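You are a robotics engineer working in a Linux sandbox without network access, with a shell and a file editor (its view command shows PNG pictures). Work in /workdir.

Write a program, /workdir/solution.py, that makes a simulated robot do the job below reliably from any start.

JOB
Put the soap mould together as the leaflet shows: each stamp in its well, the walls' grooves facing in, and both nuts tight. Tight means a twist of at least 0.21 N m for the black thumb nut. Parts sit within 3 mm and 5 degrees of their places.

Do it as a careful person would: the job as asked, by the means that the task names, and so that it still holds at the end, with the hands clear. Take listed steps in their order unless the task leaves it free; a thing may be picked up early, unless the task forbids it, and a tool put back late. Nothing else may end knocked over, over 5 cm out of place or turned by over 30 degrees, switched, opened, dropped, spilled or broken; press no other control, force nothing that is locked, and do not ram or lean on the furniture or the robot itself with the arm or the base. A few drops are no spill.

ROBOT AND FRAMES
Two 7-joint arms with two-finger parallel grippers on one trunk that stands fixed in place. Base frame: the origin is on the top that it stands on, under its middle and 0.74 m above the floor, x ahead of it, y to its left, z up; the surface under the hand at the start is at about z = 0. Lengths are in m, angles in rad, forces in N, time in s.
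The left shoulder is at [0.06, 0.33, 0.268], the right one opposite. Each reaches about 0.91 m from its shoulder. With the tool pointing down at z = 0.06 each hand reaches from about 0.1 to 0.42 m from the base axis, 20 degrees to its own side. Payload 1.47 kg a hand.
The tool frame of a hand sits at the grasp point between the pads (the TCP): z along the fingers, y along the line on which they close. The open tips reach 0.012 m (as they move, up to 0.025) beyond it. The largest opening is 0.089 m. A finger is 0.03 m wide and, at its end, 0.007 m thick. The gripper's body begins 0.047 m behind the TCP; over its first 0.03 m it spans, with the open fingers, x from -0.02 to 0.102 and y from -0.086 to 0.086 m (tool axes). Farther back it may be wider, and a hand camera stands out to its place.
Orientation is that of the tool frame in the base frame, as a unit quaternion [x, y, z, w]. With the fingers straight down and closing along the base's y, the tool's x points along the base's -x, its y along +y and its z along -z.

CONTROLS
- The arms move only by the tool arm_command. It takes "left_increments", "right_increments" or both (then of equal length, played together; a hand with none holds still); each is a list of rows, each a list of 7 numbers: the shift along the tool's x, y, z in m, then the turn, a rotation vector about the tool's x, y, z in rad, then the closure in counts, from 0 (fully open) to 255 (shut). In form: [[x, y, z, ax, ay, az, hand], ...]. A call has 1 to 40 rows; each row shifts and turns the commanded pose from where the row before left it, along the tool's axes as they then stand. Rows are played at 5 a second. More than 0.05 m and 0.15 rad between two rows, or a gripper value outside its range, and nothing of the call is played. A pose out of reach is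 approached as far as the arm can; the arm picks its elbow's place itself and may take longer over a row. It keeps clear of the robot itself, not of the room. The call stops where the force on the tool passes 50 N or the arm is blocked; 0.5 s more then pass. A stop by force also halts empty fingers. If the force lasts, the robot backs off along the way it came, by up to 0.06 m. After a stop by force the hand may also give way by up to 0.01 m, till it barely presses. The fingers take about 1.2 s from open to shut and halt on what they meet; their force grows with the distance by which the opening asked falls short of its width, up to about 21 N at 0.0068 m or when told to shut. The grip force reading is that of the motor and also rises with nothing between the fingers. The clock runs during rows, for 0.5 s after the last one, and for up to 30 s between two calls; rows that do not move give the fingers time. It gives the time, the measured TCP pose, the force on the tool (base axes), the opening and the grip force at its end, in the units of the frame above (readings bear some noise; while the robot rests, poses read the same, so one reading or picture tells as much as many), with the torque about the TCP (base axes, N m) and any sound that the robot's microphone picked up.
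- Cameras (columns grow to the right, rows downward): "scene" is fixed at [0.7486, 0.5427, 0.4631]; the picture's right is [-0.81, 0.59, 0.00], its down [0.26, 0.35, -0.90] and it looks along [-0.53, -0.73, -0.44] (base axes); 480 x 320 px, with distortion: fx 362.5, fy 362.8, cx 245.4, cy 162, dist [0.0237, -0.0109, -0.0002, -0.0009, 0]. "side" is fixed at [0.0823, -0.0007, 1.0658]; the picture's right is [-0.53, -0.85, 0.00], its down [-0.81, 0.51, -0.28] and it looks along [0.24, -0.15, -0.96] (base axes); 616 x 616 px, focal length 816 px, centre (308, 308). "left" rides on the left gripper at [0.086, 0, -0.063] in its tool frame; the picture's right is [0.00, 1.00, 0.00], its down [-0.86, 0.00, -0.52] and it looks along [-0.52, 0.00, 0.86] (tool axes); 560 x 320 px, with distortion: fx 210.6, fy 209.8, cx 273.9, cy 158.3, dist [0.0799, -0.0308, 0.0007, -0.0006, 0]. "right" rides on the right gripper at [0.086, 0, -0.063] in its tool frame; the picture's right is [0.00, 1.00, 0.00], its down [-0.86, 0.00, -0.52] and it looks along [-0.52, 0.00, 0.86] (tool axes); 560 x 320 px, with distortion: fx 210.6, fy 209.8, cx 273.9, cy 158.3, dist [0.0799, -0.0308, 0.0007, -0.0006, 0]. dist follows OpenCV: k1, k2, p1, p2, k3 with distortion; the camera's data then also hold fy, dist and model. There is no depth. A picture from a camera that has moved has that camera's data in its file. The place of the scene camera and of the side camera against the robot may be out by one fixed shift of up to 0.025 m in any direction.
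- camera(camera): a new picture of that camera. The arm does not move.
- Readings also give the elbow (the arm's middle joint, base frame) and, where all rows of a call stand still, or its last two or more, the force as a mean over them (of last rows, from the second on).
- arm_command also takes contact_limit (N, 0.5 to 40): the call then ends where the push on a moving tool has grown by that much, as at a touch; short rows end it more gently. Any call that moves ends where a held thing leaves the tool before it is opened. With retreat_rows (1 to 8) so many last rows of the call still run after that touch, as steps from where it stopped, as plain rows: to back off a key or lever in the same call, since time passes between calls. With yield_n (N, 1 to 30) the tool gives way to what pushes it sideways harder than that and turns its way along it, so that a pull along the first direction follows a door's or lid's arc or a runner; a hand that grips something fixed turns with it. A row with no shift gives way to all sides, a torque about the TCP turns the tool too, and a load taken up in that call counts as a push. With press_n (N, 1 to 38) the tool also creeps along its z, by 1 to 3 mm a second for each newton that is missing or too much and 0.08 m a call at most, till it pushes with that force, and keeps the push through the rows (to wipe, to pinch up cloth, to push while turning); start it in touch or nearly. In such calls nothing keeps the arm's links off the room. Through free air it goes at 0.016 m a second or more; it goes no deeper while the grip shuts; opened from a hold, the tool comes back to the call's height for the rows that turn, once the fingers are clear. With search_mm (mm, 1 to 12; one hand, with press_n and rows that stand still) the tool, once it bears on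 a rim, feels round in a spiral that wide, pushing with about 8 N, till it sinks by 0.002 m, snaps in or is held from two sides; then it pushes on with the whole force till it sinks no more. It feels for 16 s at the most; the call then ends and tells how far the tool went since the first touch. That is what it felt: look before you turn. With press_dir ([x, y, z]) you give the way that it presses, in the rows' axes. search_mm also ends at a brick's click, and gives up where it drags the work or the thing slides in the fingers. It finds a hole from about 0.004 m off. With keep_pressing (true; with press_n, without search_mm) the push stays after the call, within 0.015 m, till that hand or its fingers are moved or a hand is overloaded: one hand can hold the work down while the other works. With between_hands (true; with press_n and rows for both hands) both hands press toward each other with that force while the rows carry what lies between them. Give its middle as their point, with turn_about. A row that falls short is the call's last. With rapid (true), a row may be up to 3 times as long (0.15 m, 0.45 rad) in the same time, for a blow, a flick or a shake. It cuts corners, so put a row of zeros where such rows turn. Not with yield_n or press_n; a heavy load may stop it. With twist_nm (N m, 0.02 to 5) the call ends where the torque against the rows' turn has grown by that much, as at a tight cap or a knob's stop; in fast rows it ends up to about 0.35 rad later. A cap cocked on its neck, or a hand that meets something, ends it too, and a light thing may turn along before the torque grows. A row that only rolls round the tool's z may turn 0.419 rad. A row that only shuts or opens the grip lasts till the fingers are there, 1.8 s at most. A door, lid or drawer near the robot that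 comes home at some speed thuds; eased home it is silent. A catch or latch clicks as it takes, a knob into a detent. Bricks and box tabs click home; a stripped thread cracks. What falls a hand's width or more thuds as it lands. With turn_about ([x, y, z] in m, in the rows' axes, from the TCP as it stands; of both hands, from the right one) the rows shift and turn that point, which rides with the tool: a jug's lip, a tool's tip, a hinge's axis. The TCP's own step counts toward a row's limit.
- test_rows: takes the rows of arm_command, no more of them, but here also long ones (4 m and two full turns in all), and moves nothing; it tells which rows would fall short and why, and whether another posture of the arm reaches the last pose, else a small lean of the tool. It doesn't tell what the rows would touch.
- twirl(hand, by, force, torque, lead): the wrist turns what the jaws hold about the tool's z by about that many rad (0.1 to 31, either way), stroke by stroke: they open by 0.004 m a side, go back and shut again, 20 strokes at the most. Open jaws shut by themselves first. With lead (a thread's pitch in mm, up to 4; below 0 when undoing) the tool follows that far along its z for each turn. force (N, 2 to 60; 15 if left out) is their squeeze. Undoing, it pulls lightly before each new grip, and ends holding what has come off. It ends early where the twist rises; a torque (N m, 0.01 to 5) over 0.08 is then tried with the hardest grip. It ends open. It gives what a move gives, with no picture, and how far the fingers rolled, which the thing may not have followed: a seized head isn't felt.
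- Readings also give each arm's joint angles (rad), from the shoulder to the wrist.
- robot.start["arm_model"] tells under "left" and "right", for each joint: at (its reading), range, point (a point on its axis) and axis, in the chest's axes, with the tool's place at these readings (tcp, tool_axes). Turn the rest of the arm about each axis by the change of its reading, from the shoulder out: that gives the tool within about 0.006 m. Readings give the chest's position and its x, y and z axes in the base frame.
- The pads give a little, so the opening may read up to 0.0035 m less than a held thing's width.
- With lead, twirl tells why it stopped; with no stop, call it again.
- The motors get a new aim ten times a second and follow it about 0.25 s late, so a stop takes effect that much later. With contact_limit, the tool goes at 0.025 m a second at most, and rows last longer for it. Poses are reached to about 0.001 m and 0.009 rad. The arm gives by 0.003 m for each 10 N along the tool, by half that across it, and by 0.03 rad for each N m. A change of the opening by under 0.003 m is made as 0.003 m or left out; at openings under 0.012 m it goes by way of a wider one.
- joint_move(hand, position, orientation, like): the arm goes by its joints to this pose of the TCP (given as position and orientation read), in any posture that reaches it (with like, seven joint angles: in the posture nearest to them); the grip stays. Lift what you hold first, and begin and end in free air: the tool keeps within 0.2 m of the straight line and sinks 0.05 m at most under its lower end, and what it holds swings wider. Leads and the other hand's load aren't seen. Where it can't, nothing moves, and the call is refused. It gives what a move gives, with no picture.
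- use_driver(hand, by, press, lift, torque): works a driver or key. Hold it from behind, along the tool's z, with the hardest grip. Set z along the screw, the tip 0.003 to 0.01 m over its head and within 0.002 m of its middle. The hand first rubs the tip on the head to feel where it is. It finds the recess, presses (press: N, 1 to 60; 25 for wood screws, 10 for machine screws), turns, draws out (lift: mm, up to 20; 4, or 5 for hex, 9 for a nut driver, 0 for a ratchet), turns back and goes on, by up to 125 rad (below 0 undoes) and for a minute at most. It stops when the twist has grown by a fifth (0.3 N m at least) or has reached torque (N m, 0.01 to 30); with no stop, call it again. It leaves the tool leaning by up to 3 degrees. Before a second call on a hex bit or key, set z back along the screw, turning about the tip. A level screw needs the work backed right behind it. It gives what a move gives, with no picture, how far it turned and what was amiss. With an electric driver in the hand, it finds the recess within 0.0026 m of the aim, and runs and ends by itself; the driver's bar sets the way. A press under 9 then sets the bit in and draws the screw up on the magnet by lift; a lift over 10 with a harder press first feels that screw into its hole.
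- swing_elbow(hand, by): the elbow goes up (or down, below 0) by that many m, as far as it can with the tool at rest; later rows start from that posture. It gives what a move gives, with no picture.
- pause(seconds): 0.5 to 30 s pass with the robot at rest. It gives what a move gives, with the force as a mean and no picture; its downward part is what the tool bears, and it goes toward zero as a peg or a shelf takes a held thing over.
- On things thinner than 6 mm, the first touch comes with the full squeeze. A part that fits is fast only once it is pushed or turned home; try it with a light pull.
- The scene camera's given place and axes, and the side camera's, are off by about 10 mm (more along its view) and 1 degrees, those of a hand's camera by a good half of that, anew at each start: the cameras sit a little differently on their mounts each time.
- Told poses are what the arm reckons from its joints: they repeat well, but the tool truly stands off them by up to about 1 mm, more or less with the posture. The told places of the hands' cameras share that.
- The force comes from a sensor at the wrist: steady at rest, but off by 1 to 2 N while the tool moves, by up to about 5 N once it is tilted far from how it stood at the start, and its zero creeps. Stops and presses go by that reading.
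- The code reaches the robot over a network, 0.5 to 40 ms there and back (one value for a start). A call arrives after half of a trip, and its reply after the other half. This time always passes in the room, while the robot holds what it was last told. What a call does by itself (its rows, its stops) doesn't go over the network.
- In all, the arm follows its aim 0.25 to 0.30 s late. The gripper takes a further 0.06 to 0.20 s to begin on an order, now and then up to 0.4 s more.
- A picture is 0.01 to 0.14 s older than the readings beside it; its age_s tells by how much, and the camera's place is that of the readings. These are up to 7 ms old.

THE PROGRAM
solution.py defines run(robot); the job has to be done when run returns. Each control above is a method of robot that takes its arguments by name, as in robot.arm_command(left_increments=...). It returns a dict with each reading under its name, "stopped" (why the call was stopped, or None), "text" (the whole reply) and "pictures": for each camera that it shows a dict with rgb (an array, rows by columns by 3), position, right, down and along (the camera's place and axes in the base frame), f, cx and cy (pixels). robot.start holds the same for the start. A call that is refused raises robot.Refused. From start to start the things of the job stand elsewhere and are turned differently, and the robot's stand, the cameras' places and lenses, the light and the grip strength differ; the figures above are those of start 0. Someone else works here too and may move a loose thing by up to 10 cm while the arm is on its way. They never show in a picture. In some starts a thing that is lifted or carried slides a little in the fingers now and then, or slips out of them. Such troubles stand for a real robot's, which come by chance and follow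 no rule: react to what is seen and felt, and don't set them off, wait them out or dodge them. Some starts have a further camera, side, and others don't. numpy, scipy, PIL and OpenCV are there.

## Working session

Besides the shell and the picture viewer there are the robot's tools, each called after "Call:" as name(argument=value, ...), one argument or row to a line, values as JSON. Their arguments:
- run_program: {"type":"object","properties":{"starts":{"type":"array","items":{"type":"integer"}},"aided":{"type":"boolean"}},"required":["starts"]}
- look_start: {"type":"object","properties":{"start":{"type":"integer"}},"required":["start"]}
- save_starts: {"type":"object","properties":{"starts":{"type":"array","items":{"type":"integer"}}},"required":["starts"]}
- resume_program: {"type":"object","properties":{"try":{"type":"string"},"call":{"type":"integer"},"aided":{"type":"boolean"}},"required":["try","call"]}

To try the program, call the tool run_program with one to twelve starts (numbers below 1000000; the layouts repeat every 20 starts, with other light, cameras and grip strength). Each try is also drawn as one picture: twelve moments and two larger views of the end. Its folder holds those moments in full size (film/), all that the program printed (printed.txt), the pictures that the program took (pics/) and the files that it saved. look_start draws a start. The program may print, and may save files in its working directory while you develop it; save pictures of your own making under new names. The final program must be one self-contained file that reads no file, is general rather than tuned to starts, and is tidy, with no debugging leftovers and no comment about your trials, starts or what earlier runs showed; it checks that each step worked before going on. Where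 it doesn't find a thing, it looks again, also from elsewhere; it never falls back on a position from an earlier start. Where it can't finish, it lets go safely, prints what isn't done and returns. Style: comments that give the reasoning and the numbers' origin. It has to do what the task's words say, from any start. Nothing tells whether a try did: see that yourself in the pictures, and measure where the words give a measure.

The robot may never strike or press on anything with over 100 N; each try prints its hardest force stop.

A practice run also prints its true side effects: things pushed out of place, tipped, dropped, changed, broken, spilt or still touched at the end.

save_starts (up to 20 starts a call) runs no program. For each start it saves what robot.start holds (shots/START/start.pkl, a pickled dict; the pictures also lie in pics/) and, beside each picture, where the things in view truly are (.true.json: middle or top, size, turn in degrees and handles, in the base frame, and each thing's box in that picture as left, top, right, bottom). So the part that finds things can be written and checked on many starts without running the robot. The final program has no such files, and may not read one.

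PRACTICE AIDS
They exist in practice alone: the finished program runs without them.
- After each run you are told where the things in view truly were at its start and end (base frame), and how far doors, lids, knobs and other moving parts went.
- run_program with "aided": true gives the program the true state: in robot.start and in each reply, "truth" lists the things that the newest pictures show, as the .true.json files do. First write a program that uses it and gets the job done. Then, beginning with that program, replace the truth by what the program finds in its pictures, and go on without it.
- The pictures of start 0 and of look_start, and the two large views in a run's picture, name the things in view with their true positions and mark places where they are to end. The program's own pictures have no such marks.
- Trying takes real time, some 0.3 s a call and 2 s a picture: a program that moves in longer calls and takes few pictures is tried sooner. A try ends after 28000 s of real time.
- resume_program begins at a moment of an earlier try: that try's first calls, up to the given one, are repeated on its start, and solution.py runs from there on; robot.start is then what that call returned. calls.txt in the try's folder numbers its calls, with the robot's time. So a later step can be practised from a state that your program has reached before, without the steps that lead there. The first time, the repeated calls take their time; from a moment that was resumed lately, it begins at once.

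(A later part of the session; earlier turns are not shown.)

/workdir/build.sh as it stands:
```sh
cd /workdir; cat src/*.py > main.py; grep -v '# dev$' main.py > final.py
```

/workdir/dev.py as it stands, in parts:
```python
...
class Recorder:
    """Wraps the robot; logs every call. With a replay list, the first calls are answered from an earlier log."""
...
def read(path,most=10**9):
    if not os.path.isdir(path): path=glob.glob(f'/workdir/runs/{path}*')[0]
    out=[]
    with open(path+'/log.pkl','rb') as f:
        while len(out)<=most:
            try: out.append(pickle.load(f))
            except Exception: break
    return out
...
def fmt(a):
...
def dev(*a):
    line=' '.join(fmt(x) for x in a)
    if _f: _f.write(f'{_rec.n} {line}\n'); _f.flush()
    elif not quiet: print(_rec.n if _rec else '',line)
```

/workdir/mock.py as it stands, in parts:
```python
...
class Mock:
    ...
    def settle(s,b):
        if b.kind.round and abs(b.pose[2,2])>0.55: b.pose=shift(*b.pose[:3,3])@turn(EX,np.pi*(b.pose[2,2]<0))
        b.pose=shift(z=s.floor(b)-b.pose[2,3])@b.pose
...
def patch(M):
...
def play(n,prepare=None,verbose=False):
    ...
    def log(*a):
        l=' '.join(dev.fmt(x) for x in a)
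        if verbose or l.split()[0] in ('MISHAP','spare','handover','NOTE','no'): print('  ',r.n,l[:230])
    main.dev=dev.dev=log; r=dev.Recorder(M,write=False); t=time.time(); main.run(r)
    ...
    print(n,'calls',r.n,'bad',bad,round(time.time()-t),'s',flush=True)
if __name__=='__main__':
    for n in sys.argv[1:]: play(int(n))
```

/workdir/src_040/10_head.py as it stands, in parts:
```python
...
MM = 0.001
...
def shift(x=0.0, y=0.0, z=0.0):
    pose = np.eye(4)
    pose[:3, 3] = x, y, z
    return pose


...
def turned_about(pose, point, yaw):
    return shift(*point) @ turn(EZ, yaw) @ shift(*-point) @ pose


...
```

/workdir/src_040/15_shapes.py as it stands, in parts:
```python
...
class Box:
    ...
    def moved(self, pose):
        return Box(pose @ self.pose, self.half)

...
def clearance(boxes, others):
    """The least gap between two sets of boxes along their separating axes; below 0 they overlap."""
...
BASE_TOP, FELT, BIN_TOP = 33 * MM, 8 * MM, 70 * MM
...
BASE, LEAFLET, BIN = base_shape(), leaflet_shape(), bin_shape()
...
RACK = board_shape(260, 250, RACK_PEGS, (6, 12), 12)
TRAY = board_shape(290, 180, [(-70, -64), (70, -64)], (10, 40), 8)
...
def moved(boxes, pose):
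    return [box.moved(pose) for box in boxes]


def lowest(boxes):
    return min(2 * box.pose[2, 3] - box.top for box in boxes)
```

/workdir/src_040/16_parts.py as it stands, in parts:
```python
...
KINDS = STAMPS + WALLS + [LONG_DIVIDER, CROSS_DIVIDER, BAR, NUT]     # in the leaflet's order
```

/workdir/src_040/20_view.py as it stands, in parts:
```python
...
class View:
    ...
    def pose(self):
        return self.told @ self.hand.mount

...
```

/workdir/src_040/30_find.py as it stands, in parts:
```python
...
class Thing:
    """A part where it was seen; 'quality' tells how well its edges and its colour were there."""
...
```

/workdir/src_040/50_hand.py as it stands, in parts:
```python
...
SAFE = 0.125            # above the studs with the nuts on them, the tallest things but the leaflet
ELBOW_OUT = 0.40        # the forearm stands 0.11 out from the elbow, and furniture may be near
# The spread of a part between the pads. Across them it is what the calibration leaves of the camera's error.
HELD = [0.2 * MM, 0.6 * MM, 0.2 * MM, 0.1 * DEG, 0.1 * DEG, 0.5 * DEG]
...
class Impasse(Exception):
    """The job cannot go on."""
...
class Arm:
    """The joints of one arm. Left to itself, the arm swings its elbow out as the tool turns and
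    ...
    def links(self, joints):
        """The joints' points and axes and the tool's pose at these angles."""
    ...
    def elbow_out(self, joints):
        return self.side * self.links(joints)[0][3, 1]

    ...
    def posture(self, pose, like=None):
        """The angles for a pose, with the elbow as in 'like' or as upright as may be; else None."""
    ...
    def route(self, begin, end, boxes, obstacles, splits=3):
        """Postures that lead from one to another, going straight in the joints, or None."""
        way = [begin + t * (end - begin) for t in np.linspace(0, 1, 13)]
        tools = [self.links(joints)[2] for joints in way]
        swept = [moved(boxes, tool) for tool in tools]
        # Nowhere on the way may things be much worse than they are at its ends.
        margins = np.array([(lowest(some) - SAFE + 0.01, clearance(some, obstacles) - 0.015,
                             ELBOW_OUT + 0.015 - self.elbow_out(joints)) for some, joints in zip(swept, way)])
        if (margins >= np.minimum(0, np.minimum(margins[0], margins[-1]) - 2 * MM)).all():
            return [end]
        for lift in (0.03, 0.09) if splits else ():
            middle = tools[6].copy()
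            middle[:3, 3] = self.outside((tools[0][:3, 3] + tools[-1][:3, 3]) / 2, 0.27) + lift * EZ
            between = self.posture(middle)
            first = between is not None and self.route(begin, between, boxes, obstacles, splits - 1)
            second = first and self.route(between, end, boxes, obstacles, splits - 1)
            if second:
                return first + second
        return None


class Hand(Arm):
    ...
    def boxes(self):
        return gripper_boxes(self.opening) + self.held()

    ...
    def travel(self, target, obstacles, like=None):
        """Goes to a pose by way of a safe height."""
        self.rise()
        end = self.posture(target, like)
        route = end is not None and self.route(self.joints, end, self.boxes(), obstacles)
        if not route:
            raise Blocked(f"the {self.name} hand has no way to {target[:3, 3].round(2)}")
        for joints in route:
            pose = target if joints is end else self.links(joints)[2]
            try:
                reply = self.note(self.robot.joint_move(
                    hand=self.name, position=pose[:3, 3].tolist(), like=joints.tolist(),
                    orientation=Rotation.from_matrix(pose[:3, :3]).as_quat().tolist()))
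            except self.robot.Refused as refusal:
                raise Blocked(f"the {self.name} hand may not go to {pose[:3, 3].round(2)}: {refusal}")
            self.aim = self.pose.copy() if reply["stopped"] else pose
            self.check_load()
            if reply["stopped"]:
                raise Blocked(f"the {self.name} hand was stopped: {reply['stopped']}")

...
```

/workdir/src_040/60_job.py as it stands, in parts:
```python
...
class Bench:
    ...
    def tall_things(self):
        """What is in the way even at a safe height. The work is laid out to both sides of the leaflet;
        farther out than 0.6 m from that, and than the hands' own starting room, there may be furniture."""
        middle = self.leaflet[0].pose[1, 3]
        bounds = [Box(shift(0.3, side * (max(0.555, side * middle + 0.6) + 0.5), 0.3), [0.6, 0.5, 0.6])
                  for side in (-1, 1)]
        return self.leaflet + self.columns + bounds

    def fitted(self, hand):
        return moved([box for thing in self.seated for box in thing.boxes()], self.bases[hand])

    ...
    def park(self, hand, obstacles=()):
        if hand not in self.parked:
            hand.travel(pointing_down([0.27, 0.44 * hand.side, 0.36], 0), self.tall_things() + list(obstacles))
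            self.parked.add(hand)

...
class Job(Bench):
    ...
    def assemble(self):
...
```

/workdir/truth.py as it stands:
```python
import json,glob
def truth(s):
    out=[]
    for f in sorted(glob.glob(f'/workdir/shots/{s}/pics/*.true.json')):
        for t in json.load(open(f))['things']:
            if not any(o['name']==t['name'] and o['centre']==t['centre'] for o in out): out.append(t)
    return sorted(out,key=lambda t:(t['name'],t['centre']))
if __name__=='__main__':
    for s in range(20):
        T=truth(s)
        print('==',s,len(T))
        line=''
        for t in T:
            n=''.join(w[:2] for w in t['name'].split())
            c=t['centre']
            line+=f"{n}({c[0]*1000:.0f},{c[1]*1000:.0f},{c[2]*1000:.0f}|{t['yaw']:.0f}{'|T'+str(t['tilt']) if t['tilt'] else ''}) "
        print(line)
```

```bash
cd /workdir && export OMP_NUM_THREADS=1 OPENBLAS_NUM_THREADS=1; cat > t65.py <<'E'
# mock: one part is displaced by up to 10 cm (towards awkward places); only that part is fitted. usage: t65.py SEED...
from mock import *
import io,contextlib
def case(seed,verbose=False):
    rng=np.random.default_rng(seed); n=int(rng.integers(20)); M=Mock(n); patch(M)
    r=dev.Recorder(M,write=False); notes=[]
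    def log(*a):
        l=' '.join(dev.fmt(x) for x in a)
        if verbose: print('  ',r.n,l[:200])
        if l.split()[0] in ('MISHAP','spare','handover','NOTE'): notes.append(l[:60])
    main.dev=dev.dev=log
    J=Job(r); J.bases={h:M.B for h in J.hands}; J.leaflet=moved(LEAFLET.boxes,M.L)
    J.boards=moved(RACK.boxes,M.fix[RACK])+moved(TRAY.boxes,M.fix[TRAY]); J.bin=moved(BIN.boxes,M.fix[BIN])
    best=None
    for _ in range(25):
        b=M.bodies[rng.integers(len(M.bodies))]; a=rng.uniform(0,2*np.pi); d=rng.uniform(0.06,0.1)
        p=shift(d*np.cos(a),d*np.sin(a))@(shift(*b.pose[:3,3]) if b.kind.round else turned_about(b.pose,b.pose[:3,3],rng.uniform(-.4,.4)))
        old=b.pose; b.pose=p; M.settle(b); p,b.pose=b.pose,old; boxes=moved(b.kind.shape.boxes,p)
        hard=J.tall_things()+J.bin+moved(BASE.boxes,M.B)+[x for x in J.boards if x.top>FELT+MM]+[x for o in M.bodies if o is not b for x in moved(o.kind.shape.boxes,o.pose)]
        behind=p[0,3]>M.L[0,3]-0.08 and abs(p[1,3]-M.L[1,3])<0.22
        if clearance(boxes,hard)>0.008 and not behind:
            awk=clearance(boxes+moved(boxes,shift(z=0.1)),J.tall_things()+J.bin)
            if best is None or awk<best[0]: best=(awk,b,p)
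    if not best: return
    _,b,b.pose=best; k=b.kind
    for kind in KINDS[:KINDS.index(k)+1]:
        for o,s in zip([o for o in M.bodies if o.kind is kind and o is not b],kind.seats): o.pose=M.B@s; o.seat=True; J.seated.append(Thing(kind,s))
    J.loose=[Thing(o.kind,o.pose.copy(),0.8) for o in M.bodies if not o.seat]
    t=time.time(); res='ok'
    for h in sorted(J.hands,key=lambda hand:-abs(hand.pose[1,3])): J.park(h)
    J.get_bearings=lambda:None; all_kinds=KINDS[:]; fp=J.fit_part
    def fit_part(kind):
        if kind is not k: raise StopIteration
        if time.time()-t>60: raise Impasse('time')
        fp(kind)
    J.fit_part=fit_part
    try:
        with contextlib.redirect_stdout(sys.stdout if verbose else io.StringIO()): J.assemble()
    except StopIteration: pass
    except Impasse as e: res='FAIL '+str(e)
    if res!='ok' or notes: print(seed,'L',n,k.name,best[2][:2,3].round(3),'rel',(best[2]-M.L)[:2,3].round(3),res,round(time.time()-t),'s',[(x,notes.count(x)) for x in dict.fromkeys(notes)][:3],flush=True)
if __name__=='__main__':
    for s in sys.argv[1:]: case(int(s),len(sys.argv)==2)
    print('done')
E
time timeout 400 python t65.py $(seq 0 79) 2>&1 | cut -c1-260
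```

```text
8 L 14 honey stamp [ 0.58 -0.37] rel [ 0.   -0.26] FAIL a honey stamp could not be fitted 8 s [('MISHAP the right hand has no way to [ 0.4  -0.16  0.16] ', 1), ('MISHAP the right hand has no way to [ 0.33 -0.02  0.16] ', 15)]
14 L 3 pine stamp [ 0.09 -0.19] rel [-0.45 -0.23] ok 10 s [('MISHAP the right hand has no way to [ 0.09 -0.19  0.15] ', 1)]
26 L 17 honey stamp [ 0.57 -0.35] rel [-0.01 -0.25] ok 1 s [('MISHAP the right hand has no way to [ 0.41 -0.12  0.16] ', 1)]
30 L 2 long wall [0.14 0.22] rel [-0.44  0.32] ok 39 s [('MISHAP the left hand has no way to [0.14 0.2  0.15] ', 1), ('MISHAP the left hand has no way to [0.14 0.19 0.15] ', 1)]
40 L 11 long wall [0.13 0.17] rel [-0.4   0.22] ok 4 s [('MISHAP the left hand has no way to [0.14 0.14 0.15] ', 1)]
58 L 10 thumb nut [ 0.14 -0.23] rel [-0.39 -0.23] ok 22 s [('spare thumb nut True <3.5 0.0 27.6|r180.0 p24.0 y-0.0> <144.', 1)]
done
real	3m23.560s
user	3m22.507s
sys	0m0.812s
```

```bash
cd /workdir && export OMP_NUM_THREADS=1 OPENBLAS_NUM_THREADS=1; python - <<'E'
p='src/50_hand.py'
s=open(p).read()
old='''                return first + second
        return None
'''
new=old+'''
    def detour(self, begin, end, boxes, obstacles):
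        """A route on which the hand first goes straight to the free lane and only turns there, or None."""
        tools = [self.links(joints)[2] for joints in (begin, end)]
        stops = [self.posture(shift(LANE - tool[0, 3]) @ tool) for tool in tools]
        stops = [begin] + [joints for joints in stops if joints is not None] + [end]
        legs = [self.route(*leg, boxes, obstacles) for leg in zip(stops, stops[1:])]
        return sum(legs, []) if all(legs) else None
'''
assert s.count(old)==1; s=s.replace(old,new)
old='''        route = end is not None and self.route(self.joints, end, self.boxes(), obstacles)
'''
new='''        route = end is not None and (self.route(self.joints, end, self.boxes(), obstacles)
                                     or self.detour(self.joints, end, self.boxes(), obstacles))
'''
assert s.count(old)==1; s=s.replace(old,new)
old='''# The spread of a part between the pads.'''
new='''LANE = 0.33             # the x at which a hand has most room between the arms' columns and the leaflet
'''+old
s=s.replace(old,new)
s=s.replace('''        return sum(legs, []) if all(legs) else None
''','''        dev("NOTE detour", all(legs), *tools)  # dev
        return sum(legs, []) if all(legs) else None
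''')
open(p,'w').write(s)
E
sh build.sh; time timeout 560 python t65.py 8 14 26 30 40 $(seq 80 230) 2>&1 | cut -c1-290
```

```text
8 L 14 honey stamp [ 0.58 -0.37] rel [ 0.   -0.26] ok 1 s [('NOTE detour True <583.8 -365.8 155.8|r-180.0 p-0.0 y-90.0> <', 1)]
14 L 3 pine stamp [ 0.09 -0.19] rel [-0.45 -0.23] ok 12 s [('MISHAP the right hand has no way to [ 0.09 -0.19  0.15] ', 1)]
26 L 17 honey stamp [ 0.57 -0.35] rel [-0.01 -0.25] ok 1 s [('NOTE detour True <572.6 -350.7 157.0|r180.0 p12.0 y-90.0> <4', 1)]
30 L 2 long wall [0.14 0.22] rel [-0.44  0.32] ok 42 s [('MISHAP the left hand has no way to [0.14 0.2  0.15] ', 1), ('MISHAP the left hand has no way to [0.14 0.19 0.15] ', 1)]
40 L 11 long wall [0.13 0.17] rel [-0.4   0.22] ok 5 s [('MISHAP the left hand has no way to [0.14 0.14 0.15] ', 1)]
81 L 1 long wall [0.13 0.21] rel [-0.41  0.32] FAIL time 109 s [('MISHAP the left hand has no way to [0.13 0.22 0.15] ', 2), ('spare long wall False <-1.5 0.0 -28.7|r0.0 p30.0 y-180.0> <1', 1), ('NOTE detour False <96.4 164.9 155.7|r-180.0 p-38.0 y59.7> <1', 7)]
103 L 11 long wall [0.13 0.24] rel [-0.4   0.29] ok 72 s [('MISHAP the left hand has no way to [0.12 0.2  0.15] ', 4)]
104 L 14 thumb nut [ 0.15 -0.23] rel [-0.43 -0.13] FAIL time 82 s [('NOTE detour False <156.3 -205.1 149.2|r180.0 p0.0 y75.6> <14', 2), ('MISHAP the right hand has no way to [ 0.14 -0.22  0.15] ', 2), ('MISHAP there is no way to take the thumb nut where it lies ', 2)]
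113 L 5 long wall [0.15 0.31] rel [-0.43  0.31] ok 13 s [('spare long wall False <-92.5 0.0 23.7|r180.0 p-30.0 y0.0> <1', 1)]
114 L 3 lavender stamp [ 0.11 -0.42] rel [-0.43 -0.47] ok 3 s [('spare lavender stamp False <10.3 0.0 23.2|r180.0 p24.0 y-0.0', 1)]
120 L 6 honey stamp [ 0.6  -0.26] rel [ 0.02 -0.26] ok 1 s [('NOTE detour True <599.8 -260.2 156.9|r180.0 p12.0 y-90.0> <3', 1)]
122 L 17 honey stamp [ 0.6  -0.37] rel [ 0.02 -0.27] ok 1 s [('NOTE detour True <564.5 -371.0 178.9|r179.9 p-30.0 y-1.4> <6', 1), ('NOTE detour True <601.9 -371.9 155.8|r-180.0 p-0.0 y-90.0> <', 1)]
125 L 9 honey stamp [ 0.6  -0.26] rel [ 0.01 -0.25] ok 1 s [('NOTE detour True <596.7 -254.9 156.9|r180.0 p12.0 y-90.0> <3', 1)]
126 L 6 honey stamp [ 0.61 -0.26] rel [ 0.02 -0.25] ok 1 s [('NOTE detour True <607.4 -255.9 156.9|r180.0 p12.0 y-90.0> <3', 1)]
134 L 15 honey stamp [ 0.59 -0.25] rel [ 0.01 -0.24] ok 1 s [('NOTE detour True <588.8 -253.7 157.2|r180.0 p12.0 y-90.0> <3', 1)]
157 L 0 short wall [0.46 0.13] rel [-0.12  0.28] ok 35 s [('spare cross divider False <0.0 0.0 27.0|r180.0 p-0.0 y0.0> <', 1), ('spare short wall False <41.0 -0.0 27.0|r180.0 p-0.0 y180.0> ', 1)]
real	9m20.024s
user	9m18.819s
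sys	0m0.897s
```

```bash
cd /workdir && export OMP_NUM_THREADS=1 OPENBLAS_NUM_THREADS=1; sed -i 's/time.time()-t>60/time.time()-t>(200 if verbose else 60)/' t65.py; for s in 81 104; do timeout 280 python t65.py $s 2>&1 | grep -v -E "^Trying|measure|last look|found|in hand" | cut -c1-190 | head -32; done
```

```text
   8 direct long wall left <1.5 -0.0 34.7|r180.0 p30.0 y180.0> 0.0280 9.49 [0.79 -0.53 0.70 3.02 0.13 1.03 -0.54] 7.45
   9 MISHAP the left hand has no way to [0.13 0.22 0.15] 
   16 spare long wall False <-1.5 0.0 -28.7|r0.0 p30.0 y-180.0> <125.9 216.3 48.7|r-180.0 p-30.0 y77.8> 0.0280 <182.0 -62.5 56.7|r-180.0 p-30.0 y-90.0>
   17 MISHAP the left hand has no way to [0.13 0.22 0.15] 
   24 NOTE detour False <96.4 164.9 155.7|r-180.0 p-38.0 y59.7> <165.5 200.0 160.9|r-180.0 p2.0 y-20.3>
   24 no view <165.8 199.9 161.1|r180.0 p2.0 y-20.3>
   24 NOTE detour False <96.4 164.9 155.7|r-180.0 p-38.0 y59.7> <182.3 208.6 166.3|r-180.0 p-8.0 y-20.3>
   24 no view <182.2 208.6 166.4|r180.0 p-8.0 y-20.3>
   24 NOTE detour False <96.4 164.9 155.7|r-180.0 p-38.0 y59.7> <188.2 191.6 151.5|r180.0 p12.0 y-20.3>
   24 no view <188.2 191.6 151.5|r180.0 p12.0 y-20.3>
   24 NOTE detour False <96.4 164.9 155.7|r-180.0 p-38.0 y59.7> <165.8 159.9 161.1|r180.0 p2.0 y-20.3>
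   24 no view <165.8 159.9 161.1|r180.0 p2.0 y-20.3>
   24 NOTE detour False <96.4 164.9 155.7|r-180.0 p-38.0 y59.7> <205.8 199.9 161.1|r-180.0 p2.0 y-20.3>
   24 no view <205.8 199.9 161.1|r180.0 p2.0 y-20.3>
   24 NOTE detour False <96.4 164.9 155.7|r-180.0 p-38.0 y59.7> <157.5 172.8 160.8|r-180.0 p2.0 y-100.3>
   24 no view <157.9 172.6 161.1|r180.0 p2.0 y-100.3>
   24 NOTE detour False <96.4 164.9 155.7|r-180.0 p-38.0 y59.7> <201.7 196.4 165.6|r-180.0 p-8.0 y-100.3>
   24 no view <202.4 197.3 166.4|r180.0 p-8.0 y-100.3>
   24 NOTE detour False <96.4 164.9 155.7|r-180.0 p-38.0 y59.7> <113.6 109.1 151.5|r180.0 p12.0 y-100.3>
   24 no view <113.7 109.1 151.5|r180.0 p12.0 y-100.3>
   24 NOTE detour False <96.4 164.9 155.7|r-180.0 p-38.0 y59.7> <153.8 149.0 151.1|r180.0 p12.0 y-100.3>
   24 no view <153.7 149.1 151.5|r180.0 p12.0 y-100.3>
   42 spare long wall False <-88.6 0.0 25.5|r180.0 p-20.0 y0.0> <107.0 128.2 45.5|r180.0 p-20.0 y77.8> 0.0280 <182.0 27.6 53.5|r180.0 p-20.0 y-90.0>
   43 MISHAP the left hand has no way to [0.11 0.13 0.15] 
   50 spare long wall False <12.5 0.0 -23.7|r0.0 p30.0 y-180.0> <123.0 202.6 43.7|r-180.0 p-30.0 y77.8> 0.0280 <182.0 -48.5 51.7|r-180.0 p-30.0 y-90.0>
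   60   shut 0.0100 [0.00 0.00 0.00] [0.00 0.00 0.00]
   62 NOTE detour True <123.0 202.5 168.5|r180.0 p-30.0 y77.8> <182.0 -48.5 168.6|r-180.0 p-30.0 y-90.0>
   79 direct long wall right <0.0 -0.0 -27.0|r-0.0 p-0.0 y0.0> 0.0280 0.44 [1.14 -0.19 0.00 2.87 -0.00 0.46 -0.43] 1.67
   89   shut 0.0100 [0.00 0.00 0.00] [0.00 0.00 0.00]
   94   base <-0.0 0.0 0.0|r0.0 p-0.0 y0.0> 0.80 60 0.80
   98   feed [0.0 0.0 -0.0]m [0.00 0.00 0.00] [0.00 0.00 0.00] True
   109   check long wall <0.0 -0.0 0.0|r-0.0 p-0.0 y0.0> 0.80 60
   8 direct thumb nut right <-15.5 0.0 21.4|r180.0 p-36.0 y0.0> 0.0370 5.68 [1.45 -0.23 0.00 3.01 -0.45 0.94 2.87] 10.54
   10 NOTE detour False <156.3 -205.1 149.2|r180.0 p0.0 y75.6> <141.7 -218.4 153.7|r-180.0 p-36.0 y-60.0>
   10 MISHAP the right hand has no way to [ 0.14 -0.22  0.15] 
   17 direct thumb nut right <15.5 0.0 21.4|r180.0 p36.0 y-0.0> 0.0370 16.71 [1.45 -0.23 0.00 3.01 -0.45 0.94 -0.27] 4.25
   19 NOTE detour False <156.3 -205.1 149.2|r180.0 p0.0 y75.6> <141.7 -218.4 153.7|r180.0 p36.0 y120.0>
   19 MISHAP the right hand has no way to [ 0.14 -0.22  0.15] 
   42 MISHAP there is no way to take the thumb nut where it lies 
   48 MISHAP there is no way to take the thumb nut where it lies 
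   70 MISHAP there is no way to take the thumb nut where it lies 
   76 MISHAP there is no way to take the thumb nut where it lies 
   98 MISHAP there is no way to take the thumb nut where it lies 
104 L 14 thumb nut [ 0.15 -0.23] rel [-0.43 -0.13] FAIL time 220 s [('NOTE detour False <156.3 -205.1 149.2|r180.0 p0.0 y75.6> <14', 2), ('MISHAP the right hand has no way to [ 0.14 -0.22  0
done
```

```bash
cd /workdir && export OMP_NUM_THREADS=1 OPENBLAS_NUM_THREADS=1; cat > t66.py <<'E'
import t65,sys
from mock import *
orig=Arm.detour; k=[0]
def detour(self,begin,end,boxes,obstacles):
    r=orig(self,begin,end,boxes,obstacles)
    if not r:
        print('begin',begin,'end',end)
        for like in (0,1):
            stops=[self.posture(shift(LANE-self.links(j)[2][0,3])@self.links(j)[2],j if like else None) for j in (begin,end)]
            print(' like',like,stops); st=[begin]+[s for s in stops if s is not None]+[end]
            for a,b in zip(st,st[1:]):
                ok=bool(self.route(a,b,boxes,obstacles))
                way=[a+t*(b-a) for t in np.linspace(0,1,7)]; sw=[moved(boxes,self.links(j)[2]) for j in way]
                print('   ',ok,*([] if ok else (np.array([(lowest(s)-SAFE+.01,clearance(s,obstacles)-.015,ELBOW_OUT+.015-self.elbow_out(j)) for s,j in zip(sw,way)]).T*1000).round()))
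        raise SystemExit
    return r
Arm.detour=detour
for s in sys.argv[1:]:
    try: t65.case(int(s))
    except SystemExit: pass
E
timeout 200 python t66.py 104 81
```

```text
81 L 1 long wall [0.13 0.21] rel [-0.41  0.32] FAIL time 70 s [('MISHAP the left hand has no way to [0.13 0.22 0.15] ', 2), ('spare long wall False <-1.5 0.0 -28.7|r0.0 p30.0 y-180.0> <1', 1)]
```

```bash
cd /workdir && cmp solution.py final_040.py; diff final_040.py final.py; awk 'length>120' final.py; wc -l final.py; ls inject.txt replay.txt 2>&1
```

```text
1015a1016
> LANE = 0.33             # the x at which a hand has most room between the arms' columns and the leaflet
1205a1207,1214
>     def detour(self, begin, end, boxes, obstacles):
>         """A route on which the hand first goes straight to the free lane and only turns there, or None."""
>         tools = [self.links(joints)[2] for joints in (begin, end)]
>         stops = [self.posture(shift(LANE - tool[0, 3]) @ tool) for tool in tools]
>         stops = [begin] + [joints for joints in stops if joints is not None] + [end]
>         legs = [self.route(*leg, boxes, obstacles) for leg in zip(stops, stops[1:])]
>         return sum(legs, []) if all(legs) else None
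> 
1280c1289,1290
<         route = end is not None and self.route(self.joints, end, self.boxes(), obstacles)
---
>         route = end is not None and (self.route(self.joints, end, self.boxes(), obstacles)
>                                      or self.detour(self.joints, end, self.boxes(), obstacles))
2217 final.py
ls: cannot access 'inject.txt': No such file or directory
ls: cannot access 'replay.txt': No such file or directory
```

```bash
cd /workdir && cp final.py solution.py && cp final.py final_042.py && cp -r src src_042 && python -c "import ast;ast.parse(open('solution.py').read());print('ok')" && sed -n 1170,1310p solution.py
```

```text
ok

    def posture(self, pose, like=None):
        """The angles for a pose, with the elbow as in 'like' or as upright as may be; else None."""
        wrist = pose[:3, 3] - 0.2 * pose[:3, 2]
        # The robot refuses to take a hand this near to the other arm's shoulder.
        if min(self.radius(point * [1, -1, 1]) for point in (wrist, pose[:3, 3])) < 0.225:
            return None
        bearing = self.bearing(wrist)
        guesses = [[bearing, -0.2, swivel, 2.0, 0, 1.3, self.wrist_turn(pose)]
                   for swivel in (0, 0.35, -0.35, 0.7, -0.7, 1.05, -1.05)]
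        for guess in guesses if like is None else [like] + guesses:
            joints = self.solve(pose, guess)
            # Inwards the camera's pole stands between the arms.
            if joints is not None and 0.16 < self.elbow_out(joints) < ELBOW_OUT:
                return joints
        return None

    def route(self, begin, end, boxes, obstacles, splits=3):
        """Postures that lead from one to another, going straight in the joints, or None."""
        way = [begin + t * (end - begin) for t in np.linspace(0, 1, 13)]
        tools = [self.links(joints)[2] for joints in way]
        swept = [moved(boxes, tool) for tool in tools]
        # Nowhere on the way may things be much worse than they are at its ends.
        margins = np.array([(lowest(some) - SAFE + 0.01, clearance(some, obstacles) - 0.015,
                             ELBOW_OUT + 0.015 - self.elbow_out(joints)) for some, joints in zip(swept, way)])
        if (margins >= np.minimum(0, np.minimum(margins[0], margins[-1]) - 2 * MM)).all():
            return [end]
        for lift in (0.03, 0.09) if splits else ():
            middle = tools[6].copy()
            middle[:3, 3] = self.outside((tools[0][:3, 3] + tools[-1][:3, 3]) / 2, 0.27) + lift * EZ
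            between = self.posture(middle)
            first = between is not None and self.route(begin, between, boxes, obstacles, splits - 1)
            second = first and self.route(between, end, boxes, obstacles, splits - 1)
            if second:
                return first + second
        return None

    def detour(self, begin, end, boxes, obstacles):
        """A route on which the hand first goes straight to the free lane and only turns there, or None."""
        tools = [self.links(joints)[2] for joints in (begin, end)]
        stops = [self.posture(shift(LANE - tool[0, 3]) @ tool) for tool in tools]
        stops = [begin] + [joints for joints in stops if joints is not None] + [end]
        legs = [self.route(*leg, boxes, obstacles) for leg in zip(stops, stops[1:])]
        return sum(legs, []) if all(legs) else None


class Hand(Arm):
    """An arm at work. Rows count from the commanded pose, so that is tracked as 'aim'."""

    def __init__(self, robot, name):
        super().__init__(robot.start, name)
        self.robot, self.name = robot, name
        self.closure = 0
        self.mount = np.eye(4)      # where the camera truly sits, against where it is told to
        self.load = None
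        self.note(robot.start)
        self.aim = self.pose.copy()

    def note(self, reply):
        self.reply = reply
        self.pose = shift(*reply[self.name + "_position"])
        self.pose[:3, :3] = Rotation.from_quat(reply[self.name + "_orientation"]).as_matrix()
        self.joints = np.array(reply[self.name + "_joint angles"])
        self.opening = reply[self.name + "_opening"]
        self.force = np.array(reply.get(self.name + "_mean force", reply[self.name + "_ft_force"]))
        return reply

    def check_load(self):
        if self.load and self.opening < 0.4 * self.load.grip.width:
            load, self.load = self.load, None
            raise Slip(load.kind, self.pose @ load.pose)

    def held(self):
        return moved(self.load.kind.shape.boxes, self.load.pose) if self.load else []

    def boxes(self):
        return gripper_boxes(self.opening) + self.held()

    def over(self, tool):
        """The pose above this one at which the hand and its load are at a safe height."""
        return raised(tool, max(0, SAFE - lowest(moved(self.boxes(), tool))))

    def rows(self, poses):
        steps = [[*map(float, six_of(inv(a) @ b)), self.closure] for a, b in zip([self.aim] + poses, poses)]
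        return {self.name + "_increments": steps}

    def play(self, poses, **options):
        """Runs through the poses; tells whether it got to the end."""
        poses = [pose for begin, end in zip([self.aim] + poses, poses) for pose in line(begin, end)]
        for first in range(0, len(poses), 40):
            part = poses[first:first + 40]
            reply = self.note(self.robot.arm_command(**self.rows(part), **options))
            done = not reply["stopped"] and "hand out of reach" not in reply["text"]
            if "row's line" in (reply["stopped"] or ""):
                passed = [self.aim] + [pose for begin, end in zip([self.aim] + part, part)
                                       for pose in line(begin, end, 0.2 * MM)]
                self.aim = min(passed, key=lambda pose: np.linalg.norm(pose[:3, 3] - self.pose[:3, 3]))
            else:
                self.aim = part[-1] if done else self.pose.copy()
            self.check_load()
            if not done:
                return False
        return True

    def move(self, target, pace=0.03, settle=0, **options):
        """Goes straight. The arm needs two rows at rest to settle for a picture."""
        return self.play(line(self.aim, target, pace) + [target] * settle, **options)

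    def reaches(self, target):
        return "every row is in reach" in self.robot.test_rows(**self.rows(line(self.aim, target)))["text"]

    def rise(self):
        if lowest(moved(self.boxes(), self.aim)) < SAFE - 5 * MM:
            self.move(self.over(self.aim))

    def travel(self, target, obstacles, like=None):
        """Goes to a pose by way of a safe height."""
        self.rise()
        end = self.posture(target, like)
        route = end is not None and (self.route(self.joints, end, self.boxes(), obstacles)
                                     or self.detour(self.joints, end, self.boxes(), obstacles))
        if not route:
            raise Blocked(f"the {self.name} hand has no way to {target[:3, 3].round(2)}")
        for joints in route:
            pose = target if joints is end else self.links(joints)[2]
            try:
                reply = self.note(self.robot.joint_move(
                    hand=self.name, position=pose[:3, 3].tolist(), like=joints.tolist(),
                    orientation=Rotation.from_matrix(pose[:3, :3]).as_quat().tolist()))
            except self.robot.Refused as refusal:
                raise Blocked(f"the {self.name} hand may not go to {pose[:3, 3].round(2)}: {refusal}")
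            self.aim = self.pose.copy() if reply["stopped"] else pose
            self.check_load()
            if reply["stopped"]:
                raise Blocked(f"the {self.name} hand was stopped: {reply['stopped']}")

    def open_to(self, width):
        self.load = None
        self.closure = int(round(np.interp(width, OPENINGS, COUNTS)))
        self.play([self.aim])
```

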